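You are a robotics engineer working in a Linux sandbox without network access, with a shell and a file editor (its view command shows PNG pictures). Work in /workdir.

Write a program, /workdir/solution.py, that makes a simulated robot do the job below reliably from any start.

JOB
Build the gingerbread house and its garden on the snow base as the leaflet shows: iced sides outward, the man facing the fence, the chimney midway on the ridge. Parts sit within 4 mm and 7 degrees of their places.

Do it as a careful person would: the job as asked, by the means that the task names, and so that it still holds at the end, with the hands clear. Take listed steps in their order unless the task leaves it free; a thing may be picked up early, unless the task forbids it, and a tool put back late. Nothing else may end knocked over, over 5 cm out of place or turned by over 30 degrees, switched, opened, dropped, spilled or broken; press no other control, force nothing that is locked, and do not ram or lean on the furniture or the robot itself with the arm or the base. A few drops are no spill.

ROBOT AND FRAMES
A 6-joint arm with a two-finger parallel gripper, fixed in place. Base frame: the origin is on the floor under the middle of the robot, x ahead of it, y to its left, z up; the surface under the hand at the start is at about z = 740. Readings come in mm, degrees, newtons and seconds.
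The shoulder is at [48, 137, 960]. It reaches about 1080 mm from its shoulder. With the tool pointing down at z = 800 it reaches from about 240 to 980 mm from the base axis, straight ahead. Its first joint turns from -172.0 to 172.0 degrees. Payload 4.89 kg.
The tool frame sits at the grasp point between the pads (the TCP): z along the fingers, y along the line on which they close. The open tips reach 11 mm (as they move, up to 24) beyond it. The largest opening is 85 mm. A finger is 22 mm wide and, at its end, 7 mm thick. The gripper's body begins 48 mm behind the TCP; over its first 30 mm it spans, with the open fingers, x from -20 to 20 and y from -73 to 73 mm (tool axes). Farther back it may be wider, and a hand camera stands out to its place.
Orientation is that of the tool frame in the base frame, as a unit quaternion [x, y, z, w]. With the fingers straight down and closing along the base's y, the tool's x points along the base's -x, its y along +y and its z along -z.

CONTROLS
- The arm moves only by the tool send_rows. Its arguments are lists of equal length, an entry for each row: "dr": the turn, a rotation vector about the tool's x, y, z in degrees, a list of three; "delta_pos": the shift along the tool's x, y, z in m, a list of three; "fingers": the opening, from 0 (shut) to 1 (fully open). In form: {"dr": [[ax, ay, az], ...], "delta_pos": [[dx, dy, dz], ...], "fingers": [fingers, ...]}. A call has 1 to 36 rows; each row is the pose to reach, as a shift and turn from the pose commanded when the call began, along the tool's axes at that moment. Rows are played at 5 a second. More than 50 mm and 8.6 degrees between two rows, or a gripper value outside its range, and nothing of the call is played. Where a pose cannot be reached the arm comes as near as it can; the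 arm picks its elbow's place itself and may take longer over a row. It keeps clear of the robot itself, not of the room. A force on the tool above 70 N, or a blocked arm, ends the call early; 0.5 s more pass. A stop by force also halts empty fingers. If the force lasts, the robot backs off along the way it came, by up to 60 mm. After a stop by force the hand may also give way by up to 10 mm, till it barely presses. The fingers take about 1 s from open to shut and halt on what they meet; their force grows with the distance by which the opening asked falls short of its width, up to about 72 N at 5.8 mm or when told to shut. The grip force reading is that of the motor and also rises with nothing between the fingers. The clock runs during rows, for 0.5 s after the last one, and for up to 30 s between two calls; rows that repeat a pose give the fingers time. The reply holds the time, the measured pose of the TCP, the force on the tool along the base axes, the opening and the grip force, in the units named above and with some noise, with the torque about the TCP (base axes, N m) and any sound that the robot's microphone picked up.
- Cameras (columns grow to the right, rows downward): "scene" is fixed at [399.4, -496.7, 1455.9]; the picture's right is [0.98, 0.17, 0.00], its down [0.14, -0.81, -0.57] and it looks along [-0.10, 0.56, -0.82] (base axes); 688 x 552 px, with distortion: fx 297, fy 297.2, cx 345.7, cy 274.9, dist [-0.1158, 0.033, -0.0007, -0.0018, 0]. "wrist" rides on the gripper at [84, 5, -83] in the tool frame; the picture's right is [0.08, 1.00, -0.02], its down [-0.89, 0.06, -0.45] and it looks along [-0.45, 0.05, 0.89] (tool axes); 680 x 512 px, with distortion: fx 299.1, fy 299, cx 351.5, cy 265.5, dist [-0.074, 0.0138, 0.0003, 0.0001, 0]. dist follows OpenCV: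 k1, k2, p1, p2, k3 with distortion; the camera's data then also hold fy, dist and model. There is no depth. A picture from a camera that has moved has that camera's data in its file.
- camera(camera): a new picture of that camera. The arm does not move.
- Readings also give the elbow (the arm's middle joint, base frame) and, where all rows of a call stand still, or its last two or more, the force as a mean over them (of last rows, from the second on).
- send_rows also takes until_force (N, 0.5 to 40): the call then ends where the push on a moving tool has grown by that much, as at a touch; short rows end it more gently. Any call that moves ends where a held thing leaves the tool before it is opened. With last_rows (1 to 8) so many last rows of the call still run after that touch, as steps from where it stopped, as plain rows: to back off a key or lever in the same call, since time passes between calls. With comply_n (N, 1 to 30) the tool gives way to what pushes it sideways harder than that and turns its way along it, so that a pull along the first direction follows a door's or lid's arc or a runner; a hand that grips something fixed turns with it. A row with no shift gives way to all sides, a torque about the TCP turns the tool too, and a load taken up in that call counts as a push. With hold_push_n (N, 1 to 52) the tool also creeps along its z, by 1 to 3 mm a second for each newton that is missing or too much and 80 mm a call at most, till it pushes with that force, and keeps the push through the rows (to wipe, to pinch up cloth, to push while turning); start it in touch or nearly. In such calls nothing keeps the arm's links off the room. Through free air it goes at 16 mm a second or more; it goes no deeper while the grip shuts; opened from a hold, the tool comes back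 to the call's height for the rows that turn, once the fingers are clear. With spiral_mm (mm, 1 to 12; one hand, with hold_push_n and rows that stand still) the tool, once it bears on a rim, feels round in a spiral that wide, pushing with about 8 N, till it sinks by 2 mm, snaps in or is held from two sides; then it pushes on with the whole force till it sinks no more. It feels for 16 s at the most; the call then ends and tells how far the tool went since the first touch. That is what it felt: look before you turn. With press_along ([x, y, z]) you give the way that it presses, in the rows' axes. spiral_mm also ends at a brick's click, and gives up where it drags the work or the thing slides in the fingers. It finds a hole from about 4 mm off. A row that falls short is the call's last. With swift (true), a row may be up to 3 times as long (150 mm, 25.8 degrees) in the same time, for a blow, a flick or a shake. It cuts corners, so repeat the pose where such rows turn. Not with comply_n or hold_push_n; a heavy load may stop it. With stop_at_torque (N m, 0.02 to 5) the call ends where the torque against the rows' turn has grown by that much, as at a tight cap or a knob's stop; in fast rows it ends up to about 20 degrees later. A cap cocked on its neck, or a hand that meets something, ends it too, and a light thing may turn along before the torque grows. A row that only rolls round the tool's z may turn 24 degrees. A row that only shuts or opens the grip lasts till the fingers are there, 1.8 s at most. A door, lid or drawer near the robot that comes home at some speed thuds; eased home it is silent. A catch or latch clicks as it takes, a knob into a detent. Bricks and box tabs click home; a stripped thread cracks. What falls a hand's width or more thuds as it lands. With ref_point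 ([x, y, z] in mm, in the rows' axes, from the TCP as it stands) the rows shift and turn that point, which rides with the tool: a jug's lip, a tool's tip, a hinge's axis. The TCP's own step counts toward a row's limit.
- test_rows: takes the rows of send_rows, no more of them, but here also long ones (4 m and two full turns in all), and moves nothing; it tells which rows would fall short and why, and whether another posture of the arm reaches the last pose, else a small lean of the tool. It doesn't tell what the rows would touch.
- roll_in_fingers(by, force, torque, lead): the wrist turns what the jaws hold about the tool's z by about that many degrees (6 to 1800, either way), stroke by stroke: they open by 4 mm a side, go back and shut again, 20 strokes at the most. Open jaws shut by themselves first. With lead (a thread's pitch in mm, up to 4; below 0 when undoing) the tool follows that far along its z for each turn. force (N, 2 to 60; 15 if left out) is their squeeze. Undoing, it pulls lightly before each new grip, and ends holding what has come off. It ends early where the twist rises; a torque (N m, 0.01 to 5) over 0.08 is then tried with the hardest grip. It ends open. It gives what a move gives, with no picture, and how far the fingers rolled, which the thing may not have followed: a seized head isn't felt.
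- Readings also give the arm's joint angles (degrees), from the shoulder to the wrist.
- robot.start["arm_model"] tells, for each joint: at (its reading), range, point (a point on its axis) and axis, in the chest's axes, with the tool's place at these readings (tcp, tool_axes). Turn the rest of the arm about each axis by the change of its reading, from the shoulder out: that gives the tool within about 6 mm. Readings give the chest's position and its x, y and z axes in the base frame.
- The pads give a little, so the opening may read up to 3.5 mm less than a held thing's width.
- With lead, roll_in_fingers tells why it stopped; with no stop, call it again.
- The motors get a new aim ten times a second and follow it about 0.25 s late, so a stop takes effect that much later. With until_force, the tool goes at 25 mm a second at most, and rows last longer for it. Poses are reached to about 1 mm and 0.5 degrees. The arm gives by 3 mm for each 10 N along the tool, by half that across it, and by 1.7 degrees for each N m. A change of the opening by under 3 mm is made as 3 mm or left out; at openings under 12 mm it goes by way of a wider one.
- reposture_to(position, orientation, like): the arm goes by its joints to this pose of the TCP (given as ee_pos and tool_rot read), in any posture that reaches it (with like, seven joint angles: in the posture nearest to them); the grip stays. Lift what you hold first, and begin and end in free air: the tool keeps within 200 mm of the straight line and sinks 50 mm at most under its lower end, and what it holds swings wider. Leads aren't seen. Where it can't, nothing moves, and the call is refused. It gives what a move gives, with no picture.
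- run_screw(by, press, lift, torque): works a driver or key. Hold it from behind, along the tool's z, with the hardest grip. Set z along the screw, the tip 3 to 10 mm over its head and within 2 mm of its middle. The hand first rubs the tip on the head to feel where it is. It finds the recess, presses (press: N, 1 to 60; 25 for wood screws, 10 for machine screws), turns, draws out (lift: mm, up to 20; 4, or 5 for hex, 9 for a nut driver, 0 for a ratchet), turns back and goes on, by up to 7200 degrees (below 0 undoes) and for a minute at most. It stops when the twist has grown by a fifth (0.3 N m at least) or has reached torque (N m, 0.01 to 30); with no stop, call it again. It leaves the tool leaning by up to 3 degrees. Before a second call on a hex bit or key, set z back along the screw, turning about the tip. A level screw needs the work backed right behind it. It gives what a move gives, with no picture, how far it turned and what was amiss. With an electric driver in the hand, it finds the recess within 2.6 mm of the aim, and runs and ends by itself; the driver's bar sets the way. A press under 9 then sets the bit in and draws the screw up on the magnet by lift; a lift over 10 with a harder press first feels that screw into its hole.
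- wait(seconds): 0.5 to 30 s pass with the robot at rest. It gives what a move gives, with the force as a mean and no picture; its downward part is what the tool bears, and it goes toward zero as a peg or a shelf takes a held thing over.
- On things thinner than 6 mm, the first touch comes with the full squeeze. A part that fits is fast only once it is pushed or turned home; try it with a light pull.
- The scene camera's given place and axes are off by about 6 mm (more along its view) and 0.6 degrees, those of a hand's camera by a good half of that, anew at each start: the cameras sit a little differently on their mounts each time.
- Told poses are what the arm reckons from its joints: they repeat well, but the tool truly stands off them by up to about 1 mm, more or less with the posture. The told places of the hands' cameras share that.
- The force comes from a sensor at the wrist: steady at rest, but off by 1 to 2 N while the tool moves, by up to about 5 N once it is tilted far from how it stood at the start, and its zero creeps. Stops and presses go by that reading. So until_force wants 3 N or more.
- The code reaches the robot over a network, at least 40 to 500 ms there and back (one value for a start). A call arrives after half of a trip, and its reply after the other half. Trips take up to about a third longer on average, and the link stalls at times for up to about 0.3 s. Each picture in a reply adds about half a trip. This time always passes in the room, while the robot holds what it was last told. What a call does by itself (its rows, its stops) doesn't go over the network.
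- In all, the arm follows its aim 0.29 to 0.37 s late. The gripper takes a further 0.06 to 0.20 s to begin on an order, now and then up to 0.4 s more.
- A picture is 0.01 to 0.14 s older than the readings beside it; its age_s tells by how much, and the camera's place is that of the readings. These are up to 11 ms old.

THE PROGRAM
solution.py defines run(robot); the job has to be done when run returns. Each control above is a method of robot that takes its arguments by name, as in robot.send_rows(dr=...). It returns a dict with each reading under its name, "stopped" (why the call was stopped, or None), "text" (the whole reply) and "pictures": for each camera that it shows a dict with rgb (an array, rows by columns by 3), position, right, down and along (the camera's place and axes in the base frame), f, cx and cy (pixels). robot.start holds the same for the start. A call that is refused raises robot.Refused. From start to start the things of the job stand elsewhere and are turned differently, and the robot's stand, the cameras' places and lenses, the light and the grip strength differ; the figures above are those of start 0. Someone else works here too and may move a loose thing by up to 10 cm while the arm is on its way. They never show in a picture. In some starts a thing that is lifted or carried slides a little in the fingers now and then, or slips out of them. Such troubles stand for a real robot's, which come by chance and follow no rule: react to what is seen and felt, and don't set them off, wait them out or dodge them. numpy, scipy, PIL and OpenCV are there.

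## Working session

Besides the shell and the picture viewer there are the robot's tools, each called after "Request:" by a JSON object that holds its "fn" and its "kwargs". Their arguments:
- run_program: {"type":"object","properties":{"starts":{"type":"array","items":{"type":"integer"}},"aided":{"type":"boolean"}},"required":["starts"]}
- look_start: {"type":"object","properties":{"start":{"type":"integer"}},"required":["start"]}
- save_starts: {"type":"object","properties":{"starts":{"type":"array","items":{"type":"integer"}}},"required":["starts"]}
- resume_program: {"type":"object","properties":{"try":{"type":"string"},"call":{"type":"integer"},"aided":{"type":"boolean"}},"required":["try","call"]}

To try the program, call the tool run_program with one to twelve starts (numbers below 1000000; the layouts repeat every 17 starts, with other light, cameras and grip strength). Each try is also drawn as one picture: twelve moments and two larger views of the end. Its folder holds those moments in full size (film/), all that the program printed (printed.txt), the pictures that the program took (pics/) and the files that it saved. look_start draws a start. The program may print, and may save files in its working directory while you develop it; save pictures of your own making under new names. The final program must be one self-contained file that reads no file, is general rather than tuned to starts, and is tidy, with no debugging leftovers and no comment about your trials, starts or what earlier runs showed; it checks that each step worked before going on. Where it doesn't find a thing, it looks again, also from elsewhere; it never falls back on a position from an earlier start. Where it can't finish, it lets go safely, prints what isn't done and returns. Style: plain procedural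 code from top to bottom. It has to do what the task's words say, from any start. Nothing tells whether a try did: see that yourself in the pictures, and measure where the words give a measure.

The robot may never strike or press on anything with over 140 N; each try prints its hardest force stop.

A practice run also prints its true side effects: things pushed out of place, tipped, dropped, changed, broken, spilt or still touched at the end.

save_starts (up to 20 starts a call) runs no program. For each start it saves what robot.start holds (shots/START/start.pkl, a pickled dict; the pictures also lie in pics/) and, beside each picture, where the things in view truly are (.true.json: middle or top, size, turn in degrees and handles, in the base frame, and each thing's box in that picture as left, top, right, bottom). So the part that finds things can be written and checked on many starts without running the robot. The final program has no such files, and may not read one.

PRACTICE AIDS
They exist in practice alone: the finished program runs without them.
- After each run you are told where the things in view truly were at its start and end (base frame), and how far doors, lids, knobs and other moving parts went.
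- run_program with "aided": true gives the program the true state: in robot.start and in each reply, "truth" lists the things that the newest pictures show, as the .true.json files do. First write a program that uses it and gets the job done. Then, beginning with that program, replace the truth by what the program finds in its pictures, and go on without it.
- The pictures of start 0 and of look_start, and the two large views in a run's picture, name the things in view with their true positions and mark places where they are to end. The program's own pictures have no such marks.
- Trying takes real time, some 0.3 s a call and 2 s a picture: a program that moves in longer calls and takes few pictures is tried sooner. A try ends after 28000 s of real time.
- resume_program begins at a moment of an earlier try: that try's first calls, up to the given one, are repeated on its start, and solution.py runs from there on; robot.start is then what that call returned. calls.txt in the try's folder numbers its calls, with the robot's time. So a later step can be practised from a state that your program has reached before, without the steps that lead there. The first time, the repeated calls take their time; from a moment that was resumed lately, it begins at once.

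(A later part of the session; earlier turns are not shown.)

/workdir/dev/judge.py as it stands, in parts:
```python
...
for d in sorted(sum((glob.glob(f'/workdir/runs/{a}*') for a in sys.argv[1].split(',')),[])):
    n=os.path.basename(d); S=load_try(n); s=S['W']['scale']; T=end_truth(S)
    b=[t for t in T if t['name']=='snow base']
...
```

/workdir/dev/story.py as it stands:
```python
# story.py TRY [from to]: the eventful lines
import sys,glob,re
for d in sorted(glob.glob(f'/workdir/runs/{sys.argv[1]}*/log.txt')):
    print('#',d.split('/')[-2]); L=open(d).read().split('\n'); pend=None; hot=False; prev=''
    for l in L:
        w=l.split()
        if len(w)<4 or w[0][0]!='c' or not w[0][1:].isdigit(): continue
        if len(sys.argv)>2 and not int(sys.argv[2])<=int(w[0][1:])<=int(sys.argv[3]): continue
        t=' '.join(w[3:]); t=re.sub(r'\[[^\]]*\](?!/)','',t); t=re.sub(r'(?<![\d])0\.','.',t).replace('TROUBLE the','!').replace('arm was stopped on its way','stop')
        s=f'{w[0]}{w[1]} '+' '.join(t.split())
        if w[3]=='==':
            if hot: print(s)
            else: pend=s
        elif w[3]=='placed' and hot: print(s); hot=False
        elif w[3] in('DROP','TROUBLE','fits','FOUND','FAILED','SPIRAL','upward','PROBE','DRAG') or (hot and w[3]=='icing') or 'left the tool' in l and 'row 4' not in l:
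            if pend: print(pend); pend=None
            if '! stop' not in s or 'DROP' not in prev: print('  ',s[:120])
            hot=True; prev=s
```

```bash
cd /workdir/dev && cat p3_vision.py p4_finding.py
```

```text
# ---------------------------------------------------------------- pictures

def new_thing(kind, pose, shape=None):
    """A thing at a pose. It is doubtful till it has been seen which way round its icing lies."""
    shape = shape or W.shapes[kind]
    corners = np.concatenate([apply(piece.frame, piece.bounds) for piece in shape])
    return SimpleNamespace(kind=kind, pose=pose, shape=shape, radius=norm(np.ptp(corners, axis=0)) / 2,
                           middle=(corners.min(axis=0) + corners.max(axis=0)) / 2,
                           doubtful=kind in ICED_ON_ONE_SIDE, searched=[])


def middle_of(thing):
    return apply(thing.pose, thing.middle)


def without(things, unwanted):
    return [thing for thing in things if not any(thing is other for other in unwanted)]


def as_picture(data, hand=None):
    """A camera's data in the form used here; hand is the hand as it stood, for its own camera."""
    told = shift(*data["position"])
    axes = np.array([data["right"], data["down"], data["along"]]).T
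    told[:3, :3] = Rotation.from_matrix(axes).as_matrix()
    return SimpleNamespace(
        told=told, hand=hand, cache={},
        rgb=cv2.GaussianBlur(np.asarray(data["rgb"], np.float32), (0, 0), 0.7),
        focal=np.array([data["f"], data.get("fy", data["f"])]),
        centre=np.array([data["cx"], data["cy"]]),
        dist=np.array(data.get("dist", np.zeros(5)), float))


def camera_of(picture):
    return picture.told @ W.mount_error if picture.hand else picture.told


def project(picture, points, camera=None):
    """The pixels of points; those that the lens can't see lie far outside the picture."""
    local = apply(inv(camera_of(picture) if camera is None else camera), points)
    depth = np.maximum(local[..., 2], 1e-3)
    x, y = local[..., 0] / depth, local[..., 1] / depth
    k1, k2, p1, p2, k3 = picture.dist
    rr = np.minimum(x * x + y * y, 4.0)
    gain = 1 + rr * (k1 + rr * (k2 + rr * k3))
    bent = np.stack([x * gain + 2 * p1 * x * y + p2 * (rr + 2 * x * x),
                     y * gain + 2 * p2 * x * y + p1 * (rr + 2 * y * y)], axis=-1)
    return np.where(rr[..., None] < 4.0, bent * picture.focal + picture.centre, -999.0)


def sample(image, pixels):
    """The image's values at pixels, for an array of pixels of any shape."""
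    flat = pixels.reshape(-1, 2).astype(np.float32)
    grid = np.pad(flat, ((0, 512 - len(flat) % 512), (0, 0))).reshape(-1, 512, 2)
    values = cv2.remap(image, grid, None, cv2.INTER_LINEAR, borderMode=cv2.BORDER_REPLICATE)
    values = values.reshape(-1, *image.shape[2:])[:len(flat)]
    return values.reshape(pixels.shape[:-1] + image.shape[2:])


def in_frame(picture, pixels, border=5):
    size = np.array(picture.rgb.shape[1::-1])
    return ((pixels > border) & (pixels < size - 1 - border)).all(axis=-1)


def in_sight(picture, points, owner=None, others=()):
    """Which points the picture shows, past their owner, the other things and the hand."""
    seen = in_frame(picture, project(picture, points))
    eye = camera_of(picture)[:3, 3]
    screens = [(thing, 0.8) for thing in others if thing is not owner]
    screens += [(thing, margin) for thing, margin in ((owner, -0.4), (picture.hand, 1.5)) if thing]
    for thing, margin in screens:
        if seen.any():
            seen[seen] = ~hidden_by(thing, points[seen], eye, margin)
    return seen


def visible_edges(picture, things, others=()):
    """Points, directions and weights of the edges of things that the picture should show."""
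    eye, found = camera_of(picture)[:3, 3], []
    for thing in things:
        rows = []
        for piece in thing.shape:
            points, along, face, other_face = np.moveaxis(piece.edges @ thing.pose[:3, :3].T, 1, 0)
            points = points + thing.pose[:3, 3]
            view = unit(eye - points)
            facing = np.sort([(face * view).sum(1), (other_face * view).sum(1)], axis=0)
            if piece.turned:
                keep, weight = abs(facing[0]) < 0.07, np.ones(len(points))
                along = unit(np.cross(face, view))
            else:
                keep = (facing[1] > 0.04) & (abs((along * view).sum(1)) < 0.985)
                weight = np.where(facing[0] < 0.04, 1.0, 0.25) * norm(np.cross(along, view))
            rows.append(np.c_[points, along, weight][keep])
        rows = np.concatenate(rows)
        found.append(rows[in_sight(picture, rows[:, :3], thing, [*things, *others])])
    found = np.concatenate(found)
    return found[:, :3], found[:, 3:6], found[:, 6]


def edge_normals(picture, points, along):
    direction = unit(project(picture, points + 0.5 * along) - project(picture, points))
    return direction[:, ::-1] * (1, -1)


# ---------------------------------------------------------------- fitting edges

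FAINT = 0.03


def nearest_edges(picture, pixels, normals, radius):
    """For each pixel, the offset along its normal to the likeliest edge, and that edge's clarity."""
    steps = np.arange(-int(radius) - 3, int(radius) + 4)
    sideways = normals[:, ::-1] * (1, -1)
    grid = (pixels[:, None, None] + steps[:, None, None] * normals[:, None, None]
            + np.array([[-1.3], [0], [1.3]]) * sideways[:, None, None])
    profile = sample(picture.rgb, grid).mean(axis=2)
    slope = norm(profile[:, 2:] - profile[:, :-2]) / 2
    before, peak, after = slope[:, :-2], slope[:, 1:-1], slope[:, 2:]
    offsets = steps[2:-2] + np.clip(0.5 * (before - after) / (before - 2 * peak + after - 1e-6), -1, 1)
    contrast = peak / (norm(profile[:, 2:-2]) + 35) * ((peak >= before) & (peak > after))
    best = np.argmax(np.sqrt(contrast) * np.exp(-(offsets / radius) ** 2), axis=1)
    offsets, contrast = offsets[np.arange(len(best)), best], contrast[np.arange(len(best)), best]
    return offsets, contrast ** 2 / (contrast ** 2 + FAINT ** 2)


def fit_edges(pictures, edges, pixels_for, values, spread, radii):
    """Adjust values till pixels_for(picture, points, values) lie on edges in the pictures.

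    spread tells how far from zero each value is likely to be, and radii how far to look for
    edges in each round. Returns the values and the share of the edges that were found.
    """
    free = np.flatnonzero(spread)
    prior = np.diag(1 / np.array(spread, float)[free] ** 2)
    nudges = np.eye(len(values))[free] * 0.01
    normals = [edge_normals(picture, points, along) for picture, (points, along, _) in zip(pictures, edges)]
    weights = np.concatenate([weight for _, _, weight in edges])
    values, share = np.array(values, float), 0.0
    for radius in radii if weights.sum() > 3 else ():
        slopes, found = [], []
        for picture, (points, _, _), normal in zip(pictures, edges, normals):
            pixels = pixels_for(picture, points, values)
            slopes.append([((pixels_for(picture, points, values + nudge) - pixels) * normal).sum(1) * 100
                           for nudge in nudges])
            found.append(nearest_edges(picture, pixels, normal, radius))
        slopes = np.concatenate(slopes, axis=1).T
        offsets, clarity = np.concatenate(found, axis=1)
        step = np.zeros(len(free))
        for tolerance in (radius, radius / 2, radius / 3, radius / 3):
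            trust = weights * clarity / (1 + ((offsets - slopes @ step) / tolerance) ** 2) ** 2
            weighted = slopes.T * trust / max(1.0, radius / 2) ** 2
            step = np.linalg.solve(weighted @ slopes + prior, weighted @ offsets - prior @ values[free])
        values[free] += step
        share = np.average(clarity * np.exp(-((offsets - slopes @ step) / 1.3) ** 2), weights=weights)
    return values, share


def nudged(frame, values):
    """The move that shifts and turns things by six values, taken in the given frame."""
    return frame @ shift(*values[:3]) @ turn(*values[3:6]) @ inv(frame)


def moved(things, move):
    return [new_thing(thing.kind, move @ thing.pose, thing.shape) for thing in things]


def refine(things, pictures, spread, others=(), frame=None, radius=5.0):
    """The small common move that makes things fit the pictures, and how well they then fit."""
    frame = things[0].pose if frame is None else frame
    values, others = np.zeros(6), without(others, things)
    for radii in ((radius, radius * 0.6), (max(2.0, radius * 0.4), 2.0, 1.5)):
        move = nudged(frame, values)
        edges = [visible_edges(picture, moved(things, move), others) for picture in pictures]

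        def pixels_for(picture, points, trial):
            return project(picture, apply(nudged(frame, trial) @ inv(move), points))

        values, share = fit_edges(pictures, edges, pixels_for, values, spread, radii)
    return nudged(frame, values), share


def edge_maps(picture, blur):
    """For each of eight directions, how clear an edge with that normal runs near each pixel."""
    if ("edges", blur) not in picture.cache:
        dx, dy = (cv2.Sobel(picture.rgb, cv2.CV_32F, *order) / 8 for order in ((1, 0), (0, 1)))
        level = (norm(picture.rgb) + 35) ** 2
        even, odd = (dx * dx - dy * dy).sum(2) / level, (2 * dx * dy).sum(2) / level
        scale = np.hypot(even, odd) + (1.3 * FAINT) ** 2
        disc = cv2.getStructuringElement(cv2.MORPH_ELLIPSE, (2 * blur - 1,) * 2)
        maps = []
        for angle in range(0, 360, 45):
            agree = np.maximum((even * float(cosd(angle)) + odd * float(sind(angle))) / scale, 0)
            maps.append(cv2.GaussianBlur(cv2.dilate(agree ** 2, disc), (0, 0), 0.6 * blur))
        maps = np.array(maps) - 0.5 * np.roll(maps, 4, axis=0)
        picture.cache["edges", blur] = (maps * 120).astype(np.int8)
    return picture.cache["edges", blur]


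def search(things, pictures, moves, shifts, others=(), blur=3):
    """Try each move of the things with each shift; for each move, its best score and whole move."""
    results, others = [], without(others, things)
    for move in moves:
        total, weight_sum = np.zeros(len(shifts)), 10.0
        for picture in pictures:
            points, along, weight = visible_edges(picture, moved(things, move), others)
            some = slice(None, None, len(points) // 150 + 1)
            points, along, weight = points[some], along[some], weight[some]
            normals = edge_normals(picture, points, along)
            bins = np.round(atand(normals[:, 1], normals[:, 0]) / 22.5).astype(int) % 8
            pixels = project(picture, points + shifts[:, None])
            inside = in_frame(picture, pixels, 0)
            pixels = np.round(pixels * inside[..., None]).astype(int)
            total += (edge_maps(picture, blur)[bins, pixels[..., 1], pixels[..., 0]] * inside) @ weight
            weight_sum += weight.sum()
        results.append((total.max() / weight_sum / 120, shift(*shifts[total.argmax()]) @ move))
    return sorted(results, key=lambda result: -result[0])


def disc_of_shifts(radius, step, axes=np.eye(3)[:2]):
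    ticks = np.arange(-(radius // step), radius // step + 1) * step
    grid = np.array(list(product(ticks, ticks)))
    return grid[norm(grid) <= radius + step / 2] @ axes


# ---------------------------------------------------------------- finding the base

def rays(picture, pixels):
    """The directions in which pixels look."""
    bent = (np.reshape(pixels, (-1, 1, 2)) - picture.centre) / picture.focal
    straight = cv2.undistortPoints(bent, np.eye(3), picture.dist)[:, 0]
    return np.c_[straight, np.ones(len(straight))] @ camera_of(picture)[:3, :3].T


def on_level(picture, pixels, height):
    eye, ways = camera_of(picture)[:3, 3], rays(picture, pixels)
    return eye + ways * (height - eye[2]) / np.minimum(ways[:, 2:], -0.05)


def white_plates(picture):
    """Poses and scales of bright patches that are shaped like the base's top."""
    whiteness = picture.rgb.min(axis=2)
    for level in np.linspace(0.45, 0.85, 5) * np.percentile(whiteness, 99):
        mask = cv2.morphologyEx((whiteness > level).astype(np.uint8), cv2.MORPH_OPEN, np.ones((3, 3)))
        for contour in cv2.findContours(mask, cv2.RETR_LIST, cv2.CHAIN_APPROX_NONE)[0]:
            if len(contour) > 150:
                outline = on_level(picture, contour, W.table + BASE_TOP)[:, :2].astype(np.float32)
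                middle, sides, angle = cv2.minAreaRect(outline)
                scales = np.sort(sides) / (237, 277)
                filled = cv2.contourArea(outline) / (np.prod(sides) + 1)
                if abs(scales - 1).max() < 0.2 and filled > 0.75:
                    pose = shift(*middle, W.table) @ turn(z=angle + 90 * (sides[0] < sides[1]))
                    yield filled - 2 * np.ptp(scales), pose, scales.mean()


def calibrate(pose, scale, pictures, rounds=((18, 14, 11, 9), (8, 6, 5, 4), (3, 2, 2, 1.5))):
    """Fit the base's pose, the kit's scale and the camera's seat on the hand, all at once."""
    seat = W.mount_error
    for radii in rounds:
        base = new_thing("base", pose, kit_shapes(scale)["base"])

        def pixels_for(picture, points, trial):
            points = apply(nudged(pose, trial) @ pose, apply(inv(pose), points) * (1 + trial[6] / 100))
            return project(picture, points, picture.told @ seat @ shift(*trial[7:10]) @ turn(*trial[10:]))

        values, share = fit_edges(pictures, [visible_edges(picture, [base]) for picture in pictures],
                                  pixels_for, np.zeros(13), [20, 20, 20, 0, 0, 5, 5, 5, 5, 5, 1, 1, 1], radii)
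        pose, scale = nudged(pose, values) @ pose, scale * (1 + values[6] / 100)
        seat = seat @ shift(*values[7:10]) @ turn(*values[10:])
    return share, pose, scale, seat


# ---------------------------------------------------------------- depth

def depth_points(left, right):
    """Points and their colours from two pictures side by side, in the left camera's frame."""
    camera, other = camera_of(left), camera_of(right)
    baseline = norm(other[:3, 3] - camera[:3, 3])
    across = unit(other[:3, 3] - camera[:3, 3])
    down = unit(np.cross(camera[:3, 2], across))
    columns, rows = np.meshgrid(np.arange(-440, 360), np.arange(-260, 260))
    ways = np.dstack([columns / 300, rows / 300, np.ones(rows.shape)]) @ [across, down, np.cross(across, down)]
    images, usable = [], []
    for picture in (left, right):
        pixels = project(picture, camera_of(picture)[:3, 3] + ways)
        images.append(sample(picture.rgb, pixels).astype(np.uint8))
        usable.append(in_frame(picture, pixels, 2) & (sample(hand_mask(picture), pixels) == 0))
    matcher = cv2.StereoSGBM_create(8, 96, 5, 500, 2400, 1, 31, 12, 80, 1, cv2.STEREO_SGBM_MODE_SGBM_3WAY)
    disparity = matcher.compute(*images) / 16
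    partner = np.clip(np.arange(rows.shape[1]) - disparity, 0, None).astype(int)
    good = (disparity > 12) & usable[0] & np.take_along_axis(usable[1], partner, axis=1)
    return ways[good] * (300 * baseline / disparity[good, None]) @ camera[:3, :3], images[0][good]


def hand_mask(picture):
    if "hand" not in picture.cache:
        mask = np.zeros(picture.rgb.shape[:2], np.uint8)
        for piece in picture.hand.shape:
            pixels = project(picture, apply(picture.hand.pose, piece.edges[:, 0]))
            if (pixels[:, 0] > -999).any():
                cv2.fillConvexPoly(mask, cv2.convexHull(pixels[pixels[:, 0] > -999].astype(np.int32)), 1)
        picture.cache["hand"] = cv2.dilate(mask, np.ones((17, 17)))
    return picture.cache["hand"]
```

```bash
cd /workdir/dev && cat p5_things.py
```

```text
# ---------------------------------------------------------------- colours

# Shares of red, green and blue under white light, how far they may stray, and the least brightness.
COLOURS = {"white": ((0.335, 0.335, 0.33), 0.04, 0.6),
           "pink": ((0.413, 0.258, 0.329), 0.048, 0.45),
           "green": ((0.32, 0.48, 0.20), 0.09, 0.08),
           "brown": ((0.54, 0.31, 0.15), 0.12, 0.05),
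           "red": ((0.61, 0.19, 0.20), 0.12, 0.25),
           "yellow": ((0.485, 0.395, 0.12), 0.08, 0.42),
           "purple": ((0.34, 0.22, 0.44), 0.12, 0.15)}


def measure_white(pictures):
    points = apply(W.base.pose, W.base.shape[0].skin[1::2])
    colours = np.concatenate([sample(picture.rgb, project(picture, points))[in_sight(picture, points)]
                              for picture in pictures])
    unclipped = colours[colours.max(axis=1) <= np.percentile(colours.max(axis=1), 25)]
    return np.median(unclipped / unclipped[:, 1:2], axis=0) * np.median(colours[:, 1])


def likeness(colours, name):
    """How well colours agree with a named one, from 0 to 1. Pink may be bluer or redder, the others purer."""
    shares, stray, least = COLOURS[name]
    balanced = colours / W.white + 0.005
    total = balanced.sum(axis=-1)
    tint, named = balanced / total[..., None] - 1 / 3, np.subtract(shares, 1 / 3)
    if name == "pink":
        tint -= np.clip((tint - named) @ (0.5, 0, -0.5), -0.03, 0.03)[..., None] * (1, 0, -1)
    elif name != "white":
        tint *= np.minimum(1, norm(named) / (norm(tint) + 1e-6))[..., None]
    return np.exp(-(norm(tint - named) / stray) ** 2) * np.minimum(total / (3 * least), 1) ** 3


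def colour_fit(things, pictures, others=()):
    """How well the pictures show the colours of things where they would be."""
    seen = {}
    for picture, thing in product(pictures, things):
        for piece in thing.shape:
            if piece.colour:
                points = apply(thing.pose, piece.skin)
                owner = None if piece.turned else thing
                points = points[in_sight(picture, points, owner, without([*things, *others], [thing]))]
                colours = sample(picture.rgb, project(picture, points))
                seen.setdefault(piece.colour, []).extend(likeness(colours, piece.colour))
    return np.mean([np.sum(values) / (len(values) + 2) for values in seen.values() if values] or [0])


# ---------------------------------------------------------------- maps of the table

CELL = 4.0
GRID = np.dstack(np.meshgrid(np.arange(-100, 1300, CELL), np.arange(-1200, 1200, CELL), indexing="ij"))


def cells_of(points):
    index = np.round((points[..., :2] - GRID[0, 0]) / CELL).astype(int)
    index = np.clip(index, 0, np.array(GRID.shape[:2]) - 1)
    return index[..., 0], index[..., 1]


def level(height):
    return np.dstack([GRID, np.broadcast_to(height, GRID.shape[:2])])


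def height_map(clouds):
    """The heights over the table that two clouds of depth points agree on. What is unseen counts as tall."""
    maps = np.zeros((len(clouds) + 2, *GRID.shape[:2]), np.float32)
    views = np.zeros(GRID.shape[:2])
    for heights, (picture, points, _) in zip(maps, clouds):
        points = apply(camera_of(picture), points)
        np.maximum.at(heights, cells_of(points), points[:, 2] - W.table)
        views += norm(GRID - on_level(picture, picture.centre, W.table)[0, :2]) < 410
    return np.maximum(ndimage.median_filter(np.sort(maps, axis=0)[-2], 3), 250 * (views < 2))


def holders():
    return [thing for thing in W.things if thing is W.base or thing.kind in RACKED]


def floor_height(spots):
    """How high the top of the base or of a rack lies over the table at these spots."""
    heights = np.zeros(spots.shape[:-1])
    for holder in holders():
        corner = holder.shape[0].bounds[1]
        heights += corner[2] * (abs((spots - holder.pose[:2, 3]) @ holder.pose[:2, :2]) < corner[:2]).all(axis=-1)
    return heights


def colour_map(pictures, colour, height):
    """How much each cell at that height shows the colour; near pictures count most."""
    spots = level(height)
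    total, weight_sum = np.zeros(GRID.shape[:2]), np.full(GRID.shape[:2], 0.03)
    for picture in pictures:
        distance = norm(spots - camera_of(picture)[:3, 3])
        near = distance < 700
        pixels = project(picture, spots[near])
        weight = in_frame(picture, pixels) * (sample(hand_mask(picture), pixels) == 0)
        weight = weight * (400 / np.maximum(distance[near], 300)) ** 6
        total[near] += weight * likeness(sample(picture.rgb, pixels), colour)
        weight_sum[near] += weight
    return total / weight_sum


def peaks(field, radius, count):
    """The places of the clearest spots of about that radius in a map."""
    blobs = (ndimage.gaussian_filter(field, 0.5 * radius / CELL)
             - ndimage.gaussian_filter(field, 1.5 * radius / CELL))
    tops = (blobs == ndimage.maximum_filter(blobs, int(3 * radius / CELL))) & (blobs > 0.03)
    return GRID[tops][np.argsort(-blobs[tops])[:count]]


def sheet_side(frame, rough, outward, pictures):
    """Where a leaflet's white margin ends on one side; its depth points tell that only roughly."""
    sides = rough + outward * np.arange(-60, 61)
    points = apply(frame, [[(0.58 * z, -side, z) for z in range(5, 160, 10)] for side in sides])
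    total, count = np.zeros(len(sides) - 10), 10.0
    for picture in pictures:
        if norm(camera_of(picture)[:3, 3] - points[60, 0]) < 650:
            pixels = project(picture, points)
            seen = in_frame(picture, pixels) & (sample(hand_mask(picture), pixels) == 0)
            colours = sample(picture.rgb, pixels)
            white = likeness(2.5 * colours, "white") * seen
            step = norm(colours[4:-6] - colours[10:]) / (norm(colours[4:-6]) + 20) * seen[10:]
            total += (np.minimum(step, 0.3) * np.sqrt(white[4:-6] * white[:-10])).sum(axis=1)
            count += seen[10:].sum(axis=1)
    clarity = total / count
    return sides[10 + clarity.argmax()] + 3 * outward if clarity.max() > 0.08 else rough + 15 * outward


def find_leaflets(clouds):
    """The leaflets, which are white sheets that lean back by 30 degrees, as things to keep clear of."""
    points = np.concatenate([apply(camera_of(picture), points[likeness(1.5 * colours, "white") > 0.4])
                             for picture, points, colours in clouds]) - (0, 0, W.table)
    points = np.unique(np.round(points[(points[:, 2] > 35) & (points[:, 2] < 240)] / 5), axis=0) * 5
    leaflets = []
    while len(points) > 400 and len(leaflets) < 3:
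        sheets = []
        for yaw in range(-100, 100):
            foot = points @ (cosd(yaw), sind(yaw), -0.58)
            counts, bounds = np.histogram(foot, np.arange(0, 1400, 3))
            middle = bounds[ndimage.uniform_filter(counts, 3).argmax()] + 1.5
            sheets.append((abs(foot - middle) < 5, yaw, middle))
        on_sheet, yaw, foot = max(sheets, key=lambda sheet: sheet[0].sum())
        counts, bounds = np.histogram(points[on_sheet] @ (sind(yaw), -cosd(yaw), 0), range(-1500, 1500, 10))
        stretches = ndimage.label(ndimage.binary_closing(counts > 5, iterations=2))[0]
        stretch = stretches == np.bincount(stretches, counts * (stretches > 0)).argmax()
        if counts[stretch].sum() < 300 or points[on_sheet, 2].std() < 20:
            break
        span = bounds[:-1][stretch]
        frame, half = turn(z=yaw) @ shift(foot, -span.mean()), np.ptp(span) / 2 + 5
        for tolerance in (15, 10, 6):
            x, y, z = apply(inv(frame), points).T
            near = (abs(x - 0.58 * z) < tolerance) & (abs(y) < half)
            slant, offset = np.polyfit(y[near], (x - 0.58 * z)[near], 1)
            frame = frame @ shift(offset) @ turn(z=-atand(slant, 1))
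        frame = shift(z=W.table) @ frame
        sides = [sheet_side(frame, half * outward, outward, [cloud[0] for cloud in clouds]) for outward in (-1, 1)]
        shape = [prism([(-4, 0), (170, 0), (170, 300)], *sides, frame=UPRIGHT)]
        leaflets.append(new_thing("leaflet", frame, shape))
        points = points[distance_to(leaflets[-1], points + (0, 0, W.table)) > 60]
    return leaflets


# ---------------------------------------------------------------- finding the parts

# The spot by which each loose thing is noticed: its colour, its radius and its place on the thing.
SPOTS = {"wall rack": (None, 60, (0, 0, 50)),
         "figure rack": ("green", 70, (-5, 38, 45)),
         "roof": ("pink", 11, (0, -4.7, 20)),
         "chimney": ("white", 14, (0, 0, 40)),
         "pop": ("pink", 10, (0, 0, POP_STICK)),
         "window gable": ("brown", 50, (0, 0, 48)),
         "door gable": ("brown", 50, (0, 0, 48)),
         "side wall": ("brown", 40, (0, 0, 35)),
         "fence": ("brown", 25, (0, 0, 20)),
         "man": ("brown", 20, (0, 0, 32)),
         "lower tree": ("green", 20, (0, 0, 35)),
         "upper tree": ("green", 20, (0, 0, 25)),
         **{colour + " gumdrop": (colour, 8, (0, 0, 14)) for colour in GUMDROP_HOLES}}

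# How far a fit may shift and turn a thing, along and about x, y and z.
ON_TABLE, ANYHOW = (6, 6, 0.5, 0.2, 0.2, 6), (4, 4, 3, 4, 4, 4)


def is_round(kind):
    return kind == "pop" or "gumdrop" in kind


def on_table(kind, tilt):
    return shift(z=W.table - apply(tilt, edge_points(W.shapes[kind]))[:, 2].min()) @ tilt


def resting_poses(kind):
    """The ways in which a thing rests on the table, the handiest first. Lying, its top is toward -x."""
    face, back, side, other_side = (turn(y=-90) @ turn(z=angle) for angle in (90, 270, 0, 180))
    if kind == "pop":
        tilts = [turn(y=-81.5)]
    elif kind in ("side wall", "chimney"):
        tilts = [np.eye(4), side, other_side, turn(y=180), face, back]
    elif kind == "roof" or kind in RACKED:
        tilts = [np.eye(4)]
    else:
        tilts = [np.eye(4), side] if is_round(kind) else [np.eye(4), face, back]
    return [on_table(kind, tilt) for tilt in tilts]


def likely_poses(kind):
    """The poses in which a loose thing is looked for: flat parts lie, and a pop may be propped up."""
    rests = resting_poses(kind)
    if kind == "pop":
        return rests + [rests[0] @ nudged(shift(z=POP_STICK * W.scale), (0, 0, 0, 0, -18, 0))]
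    return rests[-2:] if kind in FLAT else rests


def group_at(kind, pose):
    """A thing, followed by the parts that stand in it if it is a rack."""
    return [new_thing(kind, pose)] + [
        new_thing(part, pose @ shift(x * W.scale, y * W.scale, RACK_FLOOR * W.scale))
        for part, x, y in RACKED.get(kind, [])]


def best_pictures(pictures, point, others, count):
    around = point + 12 * np.array([(0, 0, 1), (1, 1, 0), (1, -1, 0), (-1, 1, 0), (-1, -1, 0)])
    seeing = [picture for picture in pictures if in_sight(picture, around, None, others).mean() > 0.5]
    return sorted(seeing, key=lambda picture: norm(camera_of(picture)[:3, 3] - point))[:count]


def best_fit(group, pictures, radius, yaws=(0,), spread=ON_TABLE, pivot=None, besides=()):
    """Fit things anew, within a radius and some turns. Returns the score and the move."""
    pivot = shift(*middle_of(group[0])) if pivot is None else pivot
    others = without(W.things, [*group, *besides])
    moves = [pivot @ turn(z=yaw) @ inv(pivot) for yaw in yaws]
    shifts = disc_of_shifts(radius, np.interp(radius, (4, 10, 60), (1, 2, 4.5)), pivot[:3, :2].T)
    fits = []
    for _, move in search(group, pictures[:3], moves, shifts, others, 2 + (radius > 4))[:4]:
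        nudge, share = refine(moved(group, move), pictures, spread, others, move @ pivot)
        emptied = len(group) <= len(RACKED.get(group[0].kind, []))
        colour = 0.6 if emptied else colour_fit(moved(group, nudge @ move), pictures, others)
        fits.append((share * np.sqrt(colour), nudge @ move))
    return max(fits, key=lambda fit: fit[0])


def fit_at(kind, rest, place, pictures, other_spot=None):
    """The best fit of a resting thing with its spot near a place: its score and its group."""
    _, radius, spot = other_spot or SPOTS[kind]
    rest = shift(z=floor_height(place)) @ rest
    spot = apply(rest, np.multiply(spot, W.scale))
    pivot = shift(*place, spot[2])
    group = group_at(kind, shift(*place - spot[:2]) @ rest)
    pictures = best_pictures(pictures, pivot[:3, 3], W.things, 5)
    if not pictures:
        return 0.0, group
    step = {"chimney": 15, "roof": 6}.get(kind, 30 if "gumdrop" in kind else 8)
    yaws = [0] if "gumdrop" in kind and rest[2, 2] > 0.9 else range(0, 360, step)
    score, move = best_fit(group, pictures, 0.75 * radius, yaws, ON_TABLE, pivot)
    score *= np.interp(norm(place - W.base.pose[:2, 3]), (600, 900), (1, 0.6))
    return score * (1 if kind == "pop" or rest[2, 2] > 0.9 else 0.85), moved(group, move)


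def candidates(kind, pictures):
    """Fits of a kind of thing at the places where its spot may show, the best first."""
    colour, radius, spot = SPOTS[kind]
    rests = likely_poses(kind)
    height = apply(rests[0], np.multiply(spot, W.scale))[2]
    field = colour_map(pictures, colour, height + floor_height(GRID)) if colour else 1.0 * (abs(W.heights - 90) < 45)
    ruled_out = W.things + [thing for thing in W.mirages if thing.kind == kind]
    places = [place for place in peaks(field, radius, 12)
              if all(distance_to(thing, [(*place, height + floor_height(place))])[0] > 3 for thing in ruled_out)]
    fits = []
    for place in places[:6]:
        fits.append(max((fit_at(kind, rest, place, pictures) for rest in rests), key=lambda fit: fit[0]))
        if fits[-1][0] > 0.48 and "gumdrop" not in kind:
            break
    return sorted(fits, key=lambda fit: -fit[0])


def update_clutter():
    """Take the known things out of the map of heights; what is left, widened, is clutter."""
    W.heights[W.heights < 26] = 0
    for thing in W.things:
        raised = np.nonzero(W.heights * (norm(GRID - middle_of(thing)[:2]) < thing.radius + 45))
        top, margin = (290, 40) if thing.kind == "leaflet" else (110, 22)
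        columns = level(W.table)[raised] + np.arange(5, top, 20)[:, None, None] * (0, 0, 1)
        W.heights[raised] *= distance_to(thing, columns).min(axis=0) > margin
    W.clutter = ndimage.maximum_filter(ndimage.grey_opening(W.heights, 2), 5)
```

```bash
cat /sys/fs/cgroup/memory.max /sys/fs/cgroup/memory.peak /sys/fs/cgroup/memory.events 2>&1 | head -20; free -m; dmesg 2>/dev/null | tail -5; cd /workdir/dev; sed -i 's/    n=os.path.basename(d); S=load_try(n)/    if not os.path.exists(d+"\/state.pkl"): continue\n    n=os.path.basename(d); S=load_try(n)/' judge.py; OMP_NUM_THREADS=1 python judge.py 040
```

```text
cat: /sys/fs/cgroup/memory.max: No such file or directory
cat: /sys/fs/cgroup/memory.peak: No such file or directory
cat: /sys/fs/cgroup/memory.events: No such file or directory
               total        used        free      shared  buff/cache   available
Mem:            3983         367        3577          13         284        3616
Swap:              0           0           0
263 15 worst mm 2.5 biscuit fence-; tilt 0.0 biscuit fence+
264 15 worst mm 1.0 cake popa; tilt 0.0 biscuit fence+
265 15 worst mm 1.4 cake popb; tilt 0.0 biscuit fence+
266 15 worst mm 0.9 roof panel-; tilt 0.0 biscuit fence+
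267 15 worst mm 1.0 roof panel+; tilt 0.0 biscuit fence+
269 15 worst mm 1.1 roof panel+; tilt 0.0 biscuit fence+
270 15 worst mm 1.3 biscuit fence+; tilt 0.0 biscuit fence+
271 15 worst mm 1.1 window gable; tilt 0.0 biscuit fence+
272 15 worst mm 1.7 cake popb; tilt 0.0 biscuit fence+
273 15 worst mm 1.2 biscuit fence-; tilt 0.0 biscuit fence+
274 15 worst mm 1.5 biscuit fence+; tilt 0.0 biscuit fence+
```

```bash
cd /workdir/dev && cat p6_travel.py
```

```text
# ---------------------------------------------------------------- keeping clear

ROOMY = 25.0
NO_LOAD = np.empty((0, 3))


def arm_points(tool):
    """Points along the forearm and the wrist's links, and the room that each needs."""
    coords = arm_coords(tool)
    end = forearm_end(coords)
    bend = np.clip((norm(end) ** 2 + UPPER_ARM ** 2 - FOREARM ** 2) / (2 * norm(end) * UPPER_ARM), -1, 1)
    rise = atand(end[1], end[0]) + np.degrees(np.arccos(bend))
    corners = apply(shift(*SHOULDER) @ turn(z=coords[0]), [
        (UPPER_ARM * cosd(rise), 0, UPPER_ARM * sind(rise)), (end[0], 0, end[1]), (end[0], WRIST_SIDE, end[1])])
    corners = np.r_[corners, apply(tool, [(0, 0, -HAND_LENGTH), (0, 0, -200)])]
    points = np.linspace(corners[:-1], corners[1:], 9).reshape(-1, 3)
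    return points, np.where(norm(points - corners[1]) < 1, 88.0, 68.0)


def clearance(tool, width, things, load=NO_LOAD):
    """How far the arm, the hand and a load, as points in the tool's frame, stay from everything."""
    points, room = hand_points(round(width))
    links, link_room = arm_points(tool)
    points = np.r_[apply(tool, points), links, apply(tool, load)]
    room = np.r_[room, link_room, np.zeros(len(load))]
    height = points[:, 2] - room - W.table
    least = min(ROOMY, height.min(), max(3.0, (height - W.clutter[cells_of(points)]).min()))
    for thing in things:
        near = norm(points - middle_of(thing)) < room + (thing.radius + max(least, 0))
        if near.any():
            least = min(least, (distance_to(thing, points[near]) - room[near]).min())
    return least


def surroundings():
    return without(W.things, [W.held])


def load_points():
    return apply(inv(W.grip), edge_points(W.held.shape)) if W.held else NO_LOAD


# ---------------------------------------------------------------- getting about

def sweep(start, end):
    """Poses that take the arm evenly from one set of arm coordinates to another."""
    for count in range(1, 300):
        poses = [arm_pose(within_reach(coords)) for coords in np.linspace(start, end, count + 1)]
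        steps = (gap(a, b) for a, b in zip(poses, poses[1:]))
        if all(distance < 42 and angle < 8 for distance, angle in steps):
            return poses[1:] + poses[-1:]
    raise Trouble("there is no smooth way there")


def room_at(pose):
    return clearance(pose, max(W.width, W.opening), surroundings(), load_points())


def lead_out(pose):
    """Poses from this one to where the arm can rise freely: back along the tool, if need be."""
    ways = []
    for back in (0, 40, 80):
        poses = [pose @ shift(z=-step) for step in range(0, back + 1, 20)]
        rising = [shift(z=rise) @ poses[-1] for rise in range(15, 151, 15)]
        if reachable(poses[-1]) or not back:
            ways.append((min(10, *map(room_at, poses + rising)) - back / 50, poses))
    return max(ways, key=lambda way: way[0])[1]


def travel(target):
    """Go to a pose in free air, over whatever is in the way or may have been put there."""
    leaving, arriving = lead_out(W.aim), lead_out(target)[::-1]
    start, end = arm_coords(leaving[-1]), arm_coords(arriving[0])
    tightest = min(map(room_at, leaving + arriving))
    lowest = max(start[2], end[2])
    if norm(W.aim[:2, 3] - target[:2, 3]) > 70:
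        hanging = max(30, *(-(load_points() @ pose[2, :3]).min(initial=0) for pose in (W.aim, target)))
        lowest = max(lowest, W.table + 60 + hanging)
    ways = []
    for height in np.arange(lowest, max(lowest, W.table + 430) + 1, 30):
        corners = [start, *[np.r_[coords[:2], height, coords[3:]] for coords in (start, end)], end]
        legs = [sweep(a, b) if abs(a - b).max() > 0.1 else [] for a, b in zip(corners, corners[1:])]
        up, over, down = (min(map(room_at, leg), default=ROOMY) for leg in legs)
        if min(up, over, down) > min(tightest - 1, 1.5):
            ways.append((min(over, 20) + min(up, down, 8), leaving[1:] + sum(legs, []) + arriving))
            if over >= (20 if len(legs[1]) > 3 else 0.8 * tightest):
                break
    if not ways:
        raise Trouble("there is no free way for the arm")
    if not follow(max(ways, key=lambda way: way[0])[1]):
        raise Trouble("the arm was stopped on its way")


def glide(target, step=15.0, **options):
    return follow(line(W.aim, target, step), **options)


def set_fingers(opening):
    opening = float(np.clip(opening, 0, OPEN))
    if abs(opening - W.opening) > 0.5:
        W.opening = opening
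        follow([W.aim] * 3)


# ---------------------------------------------------------------- looking

def hand_at(pose):
    return new_thing("hand", pose, hand_shape(round(W.width))[:-1])


def take_picture():
    if W.held:
        W.held.pose = W.tool @ inv(W.grip)
    W.picture = as_picture(W.robot.camera(camera="wrist")["pictures"]["wrist"], hand_at(W.tool))
    return W.picture


def view_of(point, distance, pitch, roll, spin):
    """Arm coordinates from which the hand's camera sees a point past the fingers."""
    spot = apply(W.mount, distance * unit(np.array([0, -0.15, 1])))
    coords = np.array([bearing(point), 600, 900, pitch, roll, spin], float)
    for _ in range(8):
        miss = apply(turn(z=-coords[0]), point - apply(arm_pose(coords), spot))
        coords[:3] += atand(miss[1], norm((point - SHOULDER)[:2])), miss[0], miss[2]
    return coords


def roomy_pose(coords):
    """The nearest pose, inward and upward, at which the hand has ample room; or None."""
    for back in range(0, 161, 20):
        pose = arm_pose(within_reach(np.add(coords, [0, -0.6 * back, back, 0, 0, 0])))
        if reachable(pose) and clearance(pose, OPEN, surroundings(), load_points()) >= ROOMY:
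            return pose
    return None


def pictures_from(views, opening=OPEN):
    pictures = []
    for pose in map(roomy_pose, views):
        if pose is not None:
            travel(pose)
            if not W.held:
                set_fingers(opening)
            pictures.append(take_picture())
    return pictures


def second_view(pose, thing):
    """Arm coordinates near a pose from which a thing shows well, and at a wide angle to the view from there."""
    middle, points = middle_of(thing), apply(thing.pose, edge_points(thing.shape)[::7])
    first, spin = unit((pose @ W.mount)[:3, 3] - middle), arm_coords(pose)[5]

    def merit(view):
        tool = roomy_pose(view)
        if tool is None:
            return 0.0
        picture = SimpleNamespace(**{**vars(W.picture), "told": tool @ W.mount, "hand": hand_at(tool)})
        way = picture.told[:3, 3] - middle
        shown = in_sight(picture, points, None, without(W.things, [thing])).mean()
        return min(0.5, norm(np.cross(unit(way), first))) * shown / max(norm(way), 200)

    return max([arm_coords(pose @ shift(-10, side, -25)) for side in (-85, 85)]
               + [view_of(middle, 200, *lean, spin) for lean in ((0, -20), (0, 20), (25, 0), (-20, 0))], key=merit)


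def clouds_from(views, baseline):
    """Take a pair of pictures from each view. Returns each left picture with its depth points and their colours."""
    clouds = []
    for view in views:
        for first in pictures_from([view]):
            beside = {side: shift(*side * baseline * first.told[:3, 0]) @ W.aim for side in (1, -1)}
            side = max(beside, key=lambda side: room_at(beside[side]) * reachable(beside[side]))
            travel(arm_pose(within_reach(arm_coords(beside[side]))))
            left, right = (first, take_picture())[::side]
            clouds.append((left, *depth_points(left, right)))
    return clouds


def scan(swings, radius):
    """Look down from along an arc, and map what stands there."""
    W.clouds += clouds_from([(swing, radius, W.table + 330, 0, 0, 0) for swing in swings], 40)
    W.things = [thing for thing in W.things if thing.kind != "leaflet"] + find_leaflets(W.clouds)
    W.heights = height_map(W.clouds)
    update_clutter()


def look_at(point, distance=230, count=2):
    spin = float(np.clip(arm_coords(W.tool)[5], -150, 150))
    leans = [(5, -12), (5, 12), (25, 0), (-15, 0)][:count]
    return pictures_from([view_of(point, distance, pitch, roll, spin) for pitch, roll in leans])


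# ---------------------------------------------------------------- the survey

BASE_VIEWS = ((300, 0, 0, 0), (280, 22, 0, 0), (250, 0, -20, 80), (250, 15, 0, 160),
              (250, -20, 0, 0), (250, 0, 20, -80), (250, 0, 0, -160))


def best_plate(pictures):
    plates = [plate for picture in pictures for plate in white_plates(picture)]
    return max(plates, key=lambda plate: plate[0])[1:] if plates else None


def find_base():
    """Scan the table, find the base and set the camera right by it."""
    plate = best_plate([as_picture(W.robot.camera(camera="scene")["pictures"]["scene"])])
    middle = bearing((plate[0] if plate else W.tool)[:3, 3])
    for aside in (0, 50, -50):
        scan(middle + aside + np.array([-65, -38, -11, 16]), 430)
        scan(middle + aside + np.array([28, 10, -8, -26, -44, -62]), 750)
        pictures = [cloud[0] for cloud in W.clouds]
        plate = best_plate(pictures)
        if plate:
            pose, scale = plate
            pictures += pictures_from([view_of(apply(pose, (0, 0, 40)), *view) for view in BASE_VIEWS])
            fits = [calibrate(pose @ turn(z=half_turn), scale, pictures) for half_turn in (0, 180)]
            share, pose, scale, seat = max(fits, key=lambda fit: fit[0])
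            if share > 0.58:
                W.mount_error, W.scale, W.table, W.shapes = seat, scale, pose[2, 3], kit_shapes(scale)
                W.base = new_thing("base", pose)
                W.white = measure_white(pictures)
                W.things = [W.base, *find_leaflets(W.clouds)]
                W.heights = height_map(W.clouds)
                update_clutter()
                return pictures
    raise Trouble("the snow base was not found")


def find(kind, pictures):
    """A further thing of that kind, as its group, or None. Doubtful places get a close look."""
    fits = candidates(kind, pictures)
    scores = [fit[0] for fit in fits] + [0, 0]
    note("find", kind, scores[:3], fits[0][1][0].pose[:3, 3] if fits else "")  # DEV
    if scores[0] > 0.33 and scores[0] - scores[1] > 0.27:
        return fits[0][1]
    closer = []
    for score, group in fits[:3]:
        if score > max(0.12, scores[0] - 0.27):
            spot = apply(group[0].pose, np.multiply(SPOTS[kind][2], W.scale))
            views = look_at(spot, 200 + SPOTS[kind][1], 3)
            closer += [fit_at(kind, rest, spot[:2], views) for rest in likely_poses(kind)]
    score, group = max(closer, key=lambda fit: fit[0], default=(0, None))
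    note("closer", [fit[0] for fit in closer])  # DEV
    return group if score > 0.35 else None


def find_all(kinds, pictures):
    """Add things of these kinds to the known ones, looking from elsewhere if need be. True if all are found."""
    missing = list(kinds)
    swings = bearing(W.base.pose[:3, 3]) + np.arange(-80, 51, 18)
    for further in ([], [(swing, 760, W.table + 260, 25, 0, 160) for swing in swings],
                    [(swing, 400, W.table + 260, -10, 0, 0) for swing in swings[::-1]]):
        if missing:
            pictures = pictures + pictures_from(further)
        for kind in list(missing):
            group = find(kind, pictures)
            if group:
                W.things += group
                missing.remove(kind)
                update_clutter()
    return not missing
```

```bash
cd /workdir/dev && cat p1_motion.py
```

```text
"""Build the gingerbread house and its garden on the snow base.

All things are known by their shapes, up to one common scale. They are found by
fitting the edges of these shapes to pictures of the hand's camera. Each part is
looked at, gripped, looked at in the hand, set in by touch and checked in its place.

Lengths are in mm and angles in degrees; poses are 4x4 matrices in the base frame.
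"""
from functools import lru_cache
from itertools import product
from types import SimpleNamespace

import cv2
import numpy as np
from scipy import ndimage
from scipy.spatial.transform import Rotation

# What is known about the robot and the room; run() fills it.
W = SimpleNamespace()


class Trouble(Exception):
    """A step did not work."""


# ---------------------------------------------------------------- poses

def shift(x=0.0, y=0.0, z=0.0):
    pose = np.eye(4)
    pose[:3, 3] = x, y, z
    return pose


def turn(x=0.0, y=0.0, z=0.0):
    """The turn about the rotation vector (x, y, z)."""
    pose = np.eye(4)
    pose[:3, :3] = cv2.Rodrigues(np.radians([x, y, z]))[0]
    return pose


def inv(pose):
    return np.linalg.inv(pose)


def apply(pose, points):
    return np.asarray(points, float) @ pose[:3, :3].T + pose[:3, 3]


def norm(vectors):
    return np.sqrt(np.einsum("...i,...i", vectors, vectors))


def unit(vectors):
    return vectors / (norm(vectors)[..., None] + 1e-12)


def rotvec(pose):
    return Rotation.from_matrix(pose[:3, :3]).as_rotvec(degrees=True)


def gap(a, b):
    """The distance and the angle between two poses."""
    return norm(a[:3, 3] - b[:3, 3]), norm(rotvec(inv(a) @ b))


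def sind(angle):
    return np.sin(np.radians(angle))


def cosd(angle):
    return np.cos(np.radians(angle))


def atand(y, x):
    return np.degrees(np.arctan2(y, x))


# ---------------------------------------------------------------- the arm

SHOULDER = np.array([60.0, 0.0, 960.0])
UPPER_ARM, FOREARM, WRIST_SIDE, WRIST_LINK, HAND_LENGTH = 425.0, 392.0, 134.0, 100.0, 242.0
STRETCH, FOLD, SPIN_RANGE = 813.0, 190.0, 167.0
REARMOST_ELBOW = UPPER_ARM * np.array([-sind(14), cosd(14)])
OPEN = 85.0
DOWN = np.diag([-1.0, 1.0, -1.0, 1.0])


def arm_coords(pose):
    """A tool pose as (swing, radius, height, pitch, roll, spin), which follow the joints."""
    wrist = pose[:3, 3] - HAND_LENGTH * pose[:3, 2] - SHOULDER
    side = min(1.0, WRIST_SIDE / norm(wrist[:2]))
    swing = atand(wrist[1], wrist[0]) - np.degrees(np.arcsin(side))
    local = turn(z=-swing) @ shift(-SHOULDER[0]) @ pose
    pitch = atand(local[0, 2], -local[2, 2])
    roll = np.degrees(np.arcsin(np.clip(local[1, 2], -1, 1)))
    spin = atand(local[1, 0], local[1, 1])
    return np.array([swing, local[0, 3], local[2, 3], pitch, roll, spin])


def arm_pose(coords):
    swing, radius, height, pitch, roll, spin = coords
    place = shift(radius, WRIST_SIDE + HAND_LENGTH * sind(roll), height)
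    return (shift(SHOULDER[0]) @ turn(z=swing) @ place
            @ turn(y=-pitch) @ turn(x=roll) @ turn(z=-spin) @ DOWN)


def forearm_end(coords):
    """Where the forearm ends, outward and upward from the shoulder."""
    _, radius, height, pitch, roll, _ = coords
    length = HAND_LENGTH * cosd(roll)
    return np.array([radius - length * sind(pitch) - WRIST_LINK * cosd(pitch),
                     height - SHOULDER[2] + length * cosd(pitch) - WRIST_LINK * sind(pitch)])


def reachable(pose):
    coords = arm_coords(pose)
    end = forearm_end(coords)
    return (FOLD < norm(end) <= STRETCH and norm(end - REARMOST_ELBOW) > FOREARM
            and abs(coords[4]) < 72 and abs(coords[5]) < SPIN_RANGE)


def within_reach(coords):
    """The same arm coordinates, drawn in or pushed out as far as the arm's length needs."""
    def out_for(span, pivot=(0, 0)):
        return pivot[0] + np.sqrt(max(span ** 2 - (up - pivot[1]) ** 2, 0.0))

    out, up = forearm_end(coords)
    least = max(100, out_for(FOLD + 1), out_for(FOREARM + 1, REARMOST_ELBOW))
    return np.add(coords, [0, np.clip(out, least, out_for(STRETCH - 0.1)) - out, 0, 0, 0, 0])


def bearing(point):
    return atand(point[1] - SHOULDER[1], point[0] - SHOULDER[0])


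# ---------------------------------------------------------------- moving

def take_reading(reply):
    W.tool = shift(*reply["ee_pos"])
    W.tool[:3, :3] = Rotation.from_quat(reply["tool_rot"]).as_matrix()
    W.width, W.squeeze = reply["grip_width"], reply["finger_force"]
    W.force = np.array(reply.get("mean force", reply["wrist_force"]))


def line(start, end, step=40.0, angle_step=7.0):
    """Poses along the straight way between two poses, without the first."""
    distance, angle = gap(start, end)
    count = max(1, int(np.ceil(max(distance / step, angle / angle_step))))
    move, spin = end[:3, 3] - start[:3, 3], rotvec(inv(start) @ end)
    return [shift(*move * part) @ start @ turn(*spin * part)
            for part in np.arange(1, count + 1) / count]


def track_aim(aim):
    """Keep W.aim, the pose that the robot was last told, in line with the readings since its last stop.

    A single reading stands up to a millimetre off that pose; many of them tell it better.
    """
    if not W.track or gap(aim, W.track[-1][0])[0] > 3:
        W.track = W.track[-11:] + [(aim, W.tool)]
    star = 110 * np.r_[np.eye(3), -np.eye(3)]
    aimed, read = (np.concatenate([apply(pose, star) for pose in poses]) for poses in zip(*W.track))
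    fix = shift(*read.mean(axis=0))
    fix[:3, :3] = Rotation.align_vectors(read - read.mean(axis=0), aimed - aimed.mean(axis=0))[0].as_matrix()
    fix = fix @ shift(*-aimed.mean(axis=0))
    W.aim, W.track = fix @ aim, [(fix @ pose, reading) for pose, reading in W.track]


def follow(poses, **options):
    """Play poses as rows. False if a force or the arm's limits ended the move early."""
    for first in range(0, len(poses), 36):
        some = poses[first:first + 36]
        rows = [inv(W.aim) @ pose for pose in some]
        reply = W.robot.send_rows(dr=[rotvec(row).tolist() for row in rows],
                                  delta_pos=[(row[:3, 3] / 1000).tolist() for row in rows],
                                  fingers=[float(W.opening) / OPEN] * len(rows), **options)
        take_reading(reply)
        distance, angle = gap(W.tool, some[-1])
        fell_short = (distance > 2 or angle > 0.8) and norm(W.force) < 6
        if reply["stopped"] or "hold_push_n" in options or fell_short:
            W.track = []
        track_aim(some[-1])
        if reply["stopped"] or distance > 8 or angle > 1.5:
            return False
    return True
```

```bash
cd /workdir/dev && for t in 264 267 272 273 274; do echo == $t; python story.py 040_start$t | cut -c1-150 | head -40; done
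```

```text
== 264
# 040_start264
c224p57 == roof 2.84 20.76
   c230p59 ! roof is not where it was
   c251p69 fits (.65 -.00 .07 .66 .02 .32 .10)
   c259p73 FOUND roof .68 T[-.6 -.1 1.6]/0
c259p73 == roof 2.84 20.76
c302p78 placed roof .67 1.48 .91 T[-.5 .2 1.0]/-0 (.67 .55)
== 267
# 040_start267
c231p65 == roof 2.74 21.13
   c280p67 ! fingers did not get hold of the roof
   c301p77 fits (.61 .05 .05 .61 .07 .04 .05)
   c309p81 FOUND roof .60 T[-.3 .1 -.1]/0
c309p81 == roof 2.74 21.13
c354p86 placed roof .66 1.78 .55 T[.8 -1.0 -.0]/-0 (.66 .55)
== 272
# 040_start272
c368p78 == lower tree 1.58 5.56
   c431p81 ! lower tree slipped out
   c458p91 fits (.12 .10 .01 .01 .01 .45 .16 .21 .21)
   c466p95 FOUND lower tree .56 T[-.1 -.4 2.3]/-0
c466p95 == PARK lower tree None 6.18 5.56
c489p98 == lower tree 1.58 5.56
c534p104 placed lower tree .60 1.51 1.13 T[-.1 -.0 -1.0]/1 (.60 .50 .50)
== 273
# 040_start273
c666p119 == pop 7.95 20.52
   c670p121 ! pop lies otherwise than it seemed
c670p121 == pop 7.95 20.52
   c674p123 ! pop lies otherwise than it seemed
c674p123 == pop 7.95 20.52
   c681p125 ! fingers did not get hold of the pop
   c702p135 fits (.58 .64 .64)
   c710p139 FOUND pop .67 T[.0 -.8 .0]/-0
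c710p139 == pop 7.95 20.52
   c718p141 ! fingers did not get hold of the pop
   c739p151 fits (.57 .62 .62)
   c747p155 FOUND pop .68 T[.0 -1.0 .1]/-0
c747p155 == pop 7.95 20.52
c788p160 placed pop .83 2.57 8.28 T[-2.1 2.9 .9]/5 (.83 .69)
== 274
# 040_start274
c471p100 == purple gumdrop 3.72 16.83
   c542p104 ! purple gumdrop slipped out
   c570p115 fits (.91 .28 .18 .14 .12 .07 .01 -.27)
   c578p119 FOUND purple gumdrop .86 T?
c578p119 == purple gumdrop 3.72 16.83
c620p124 placed purple gumdrop .67 2.12 4.49 T? (.67 .51)
```

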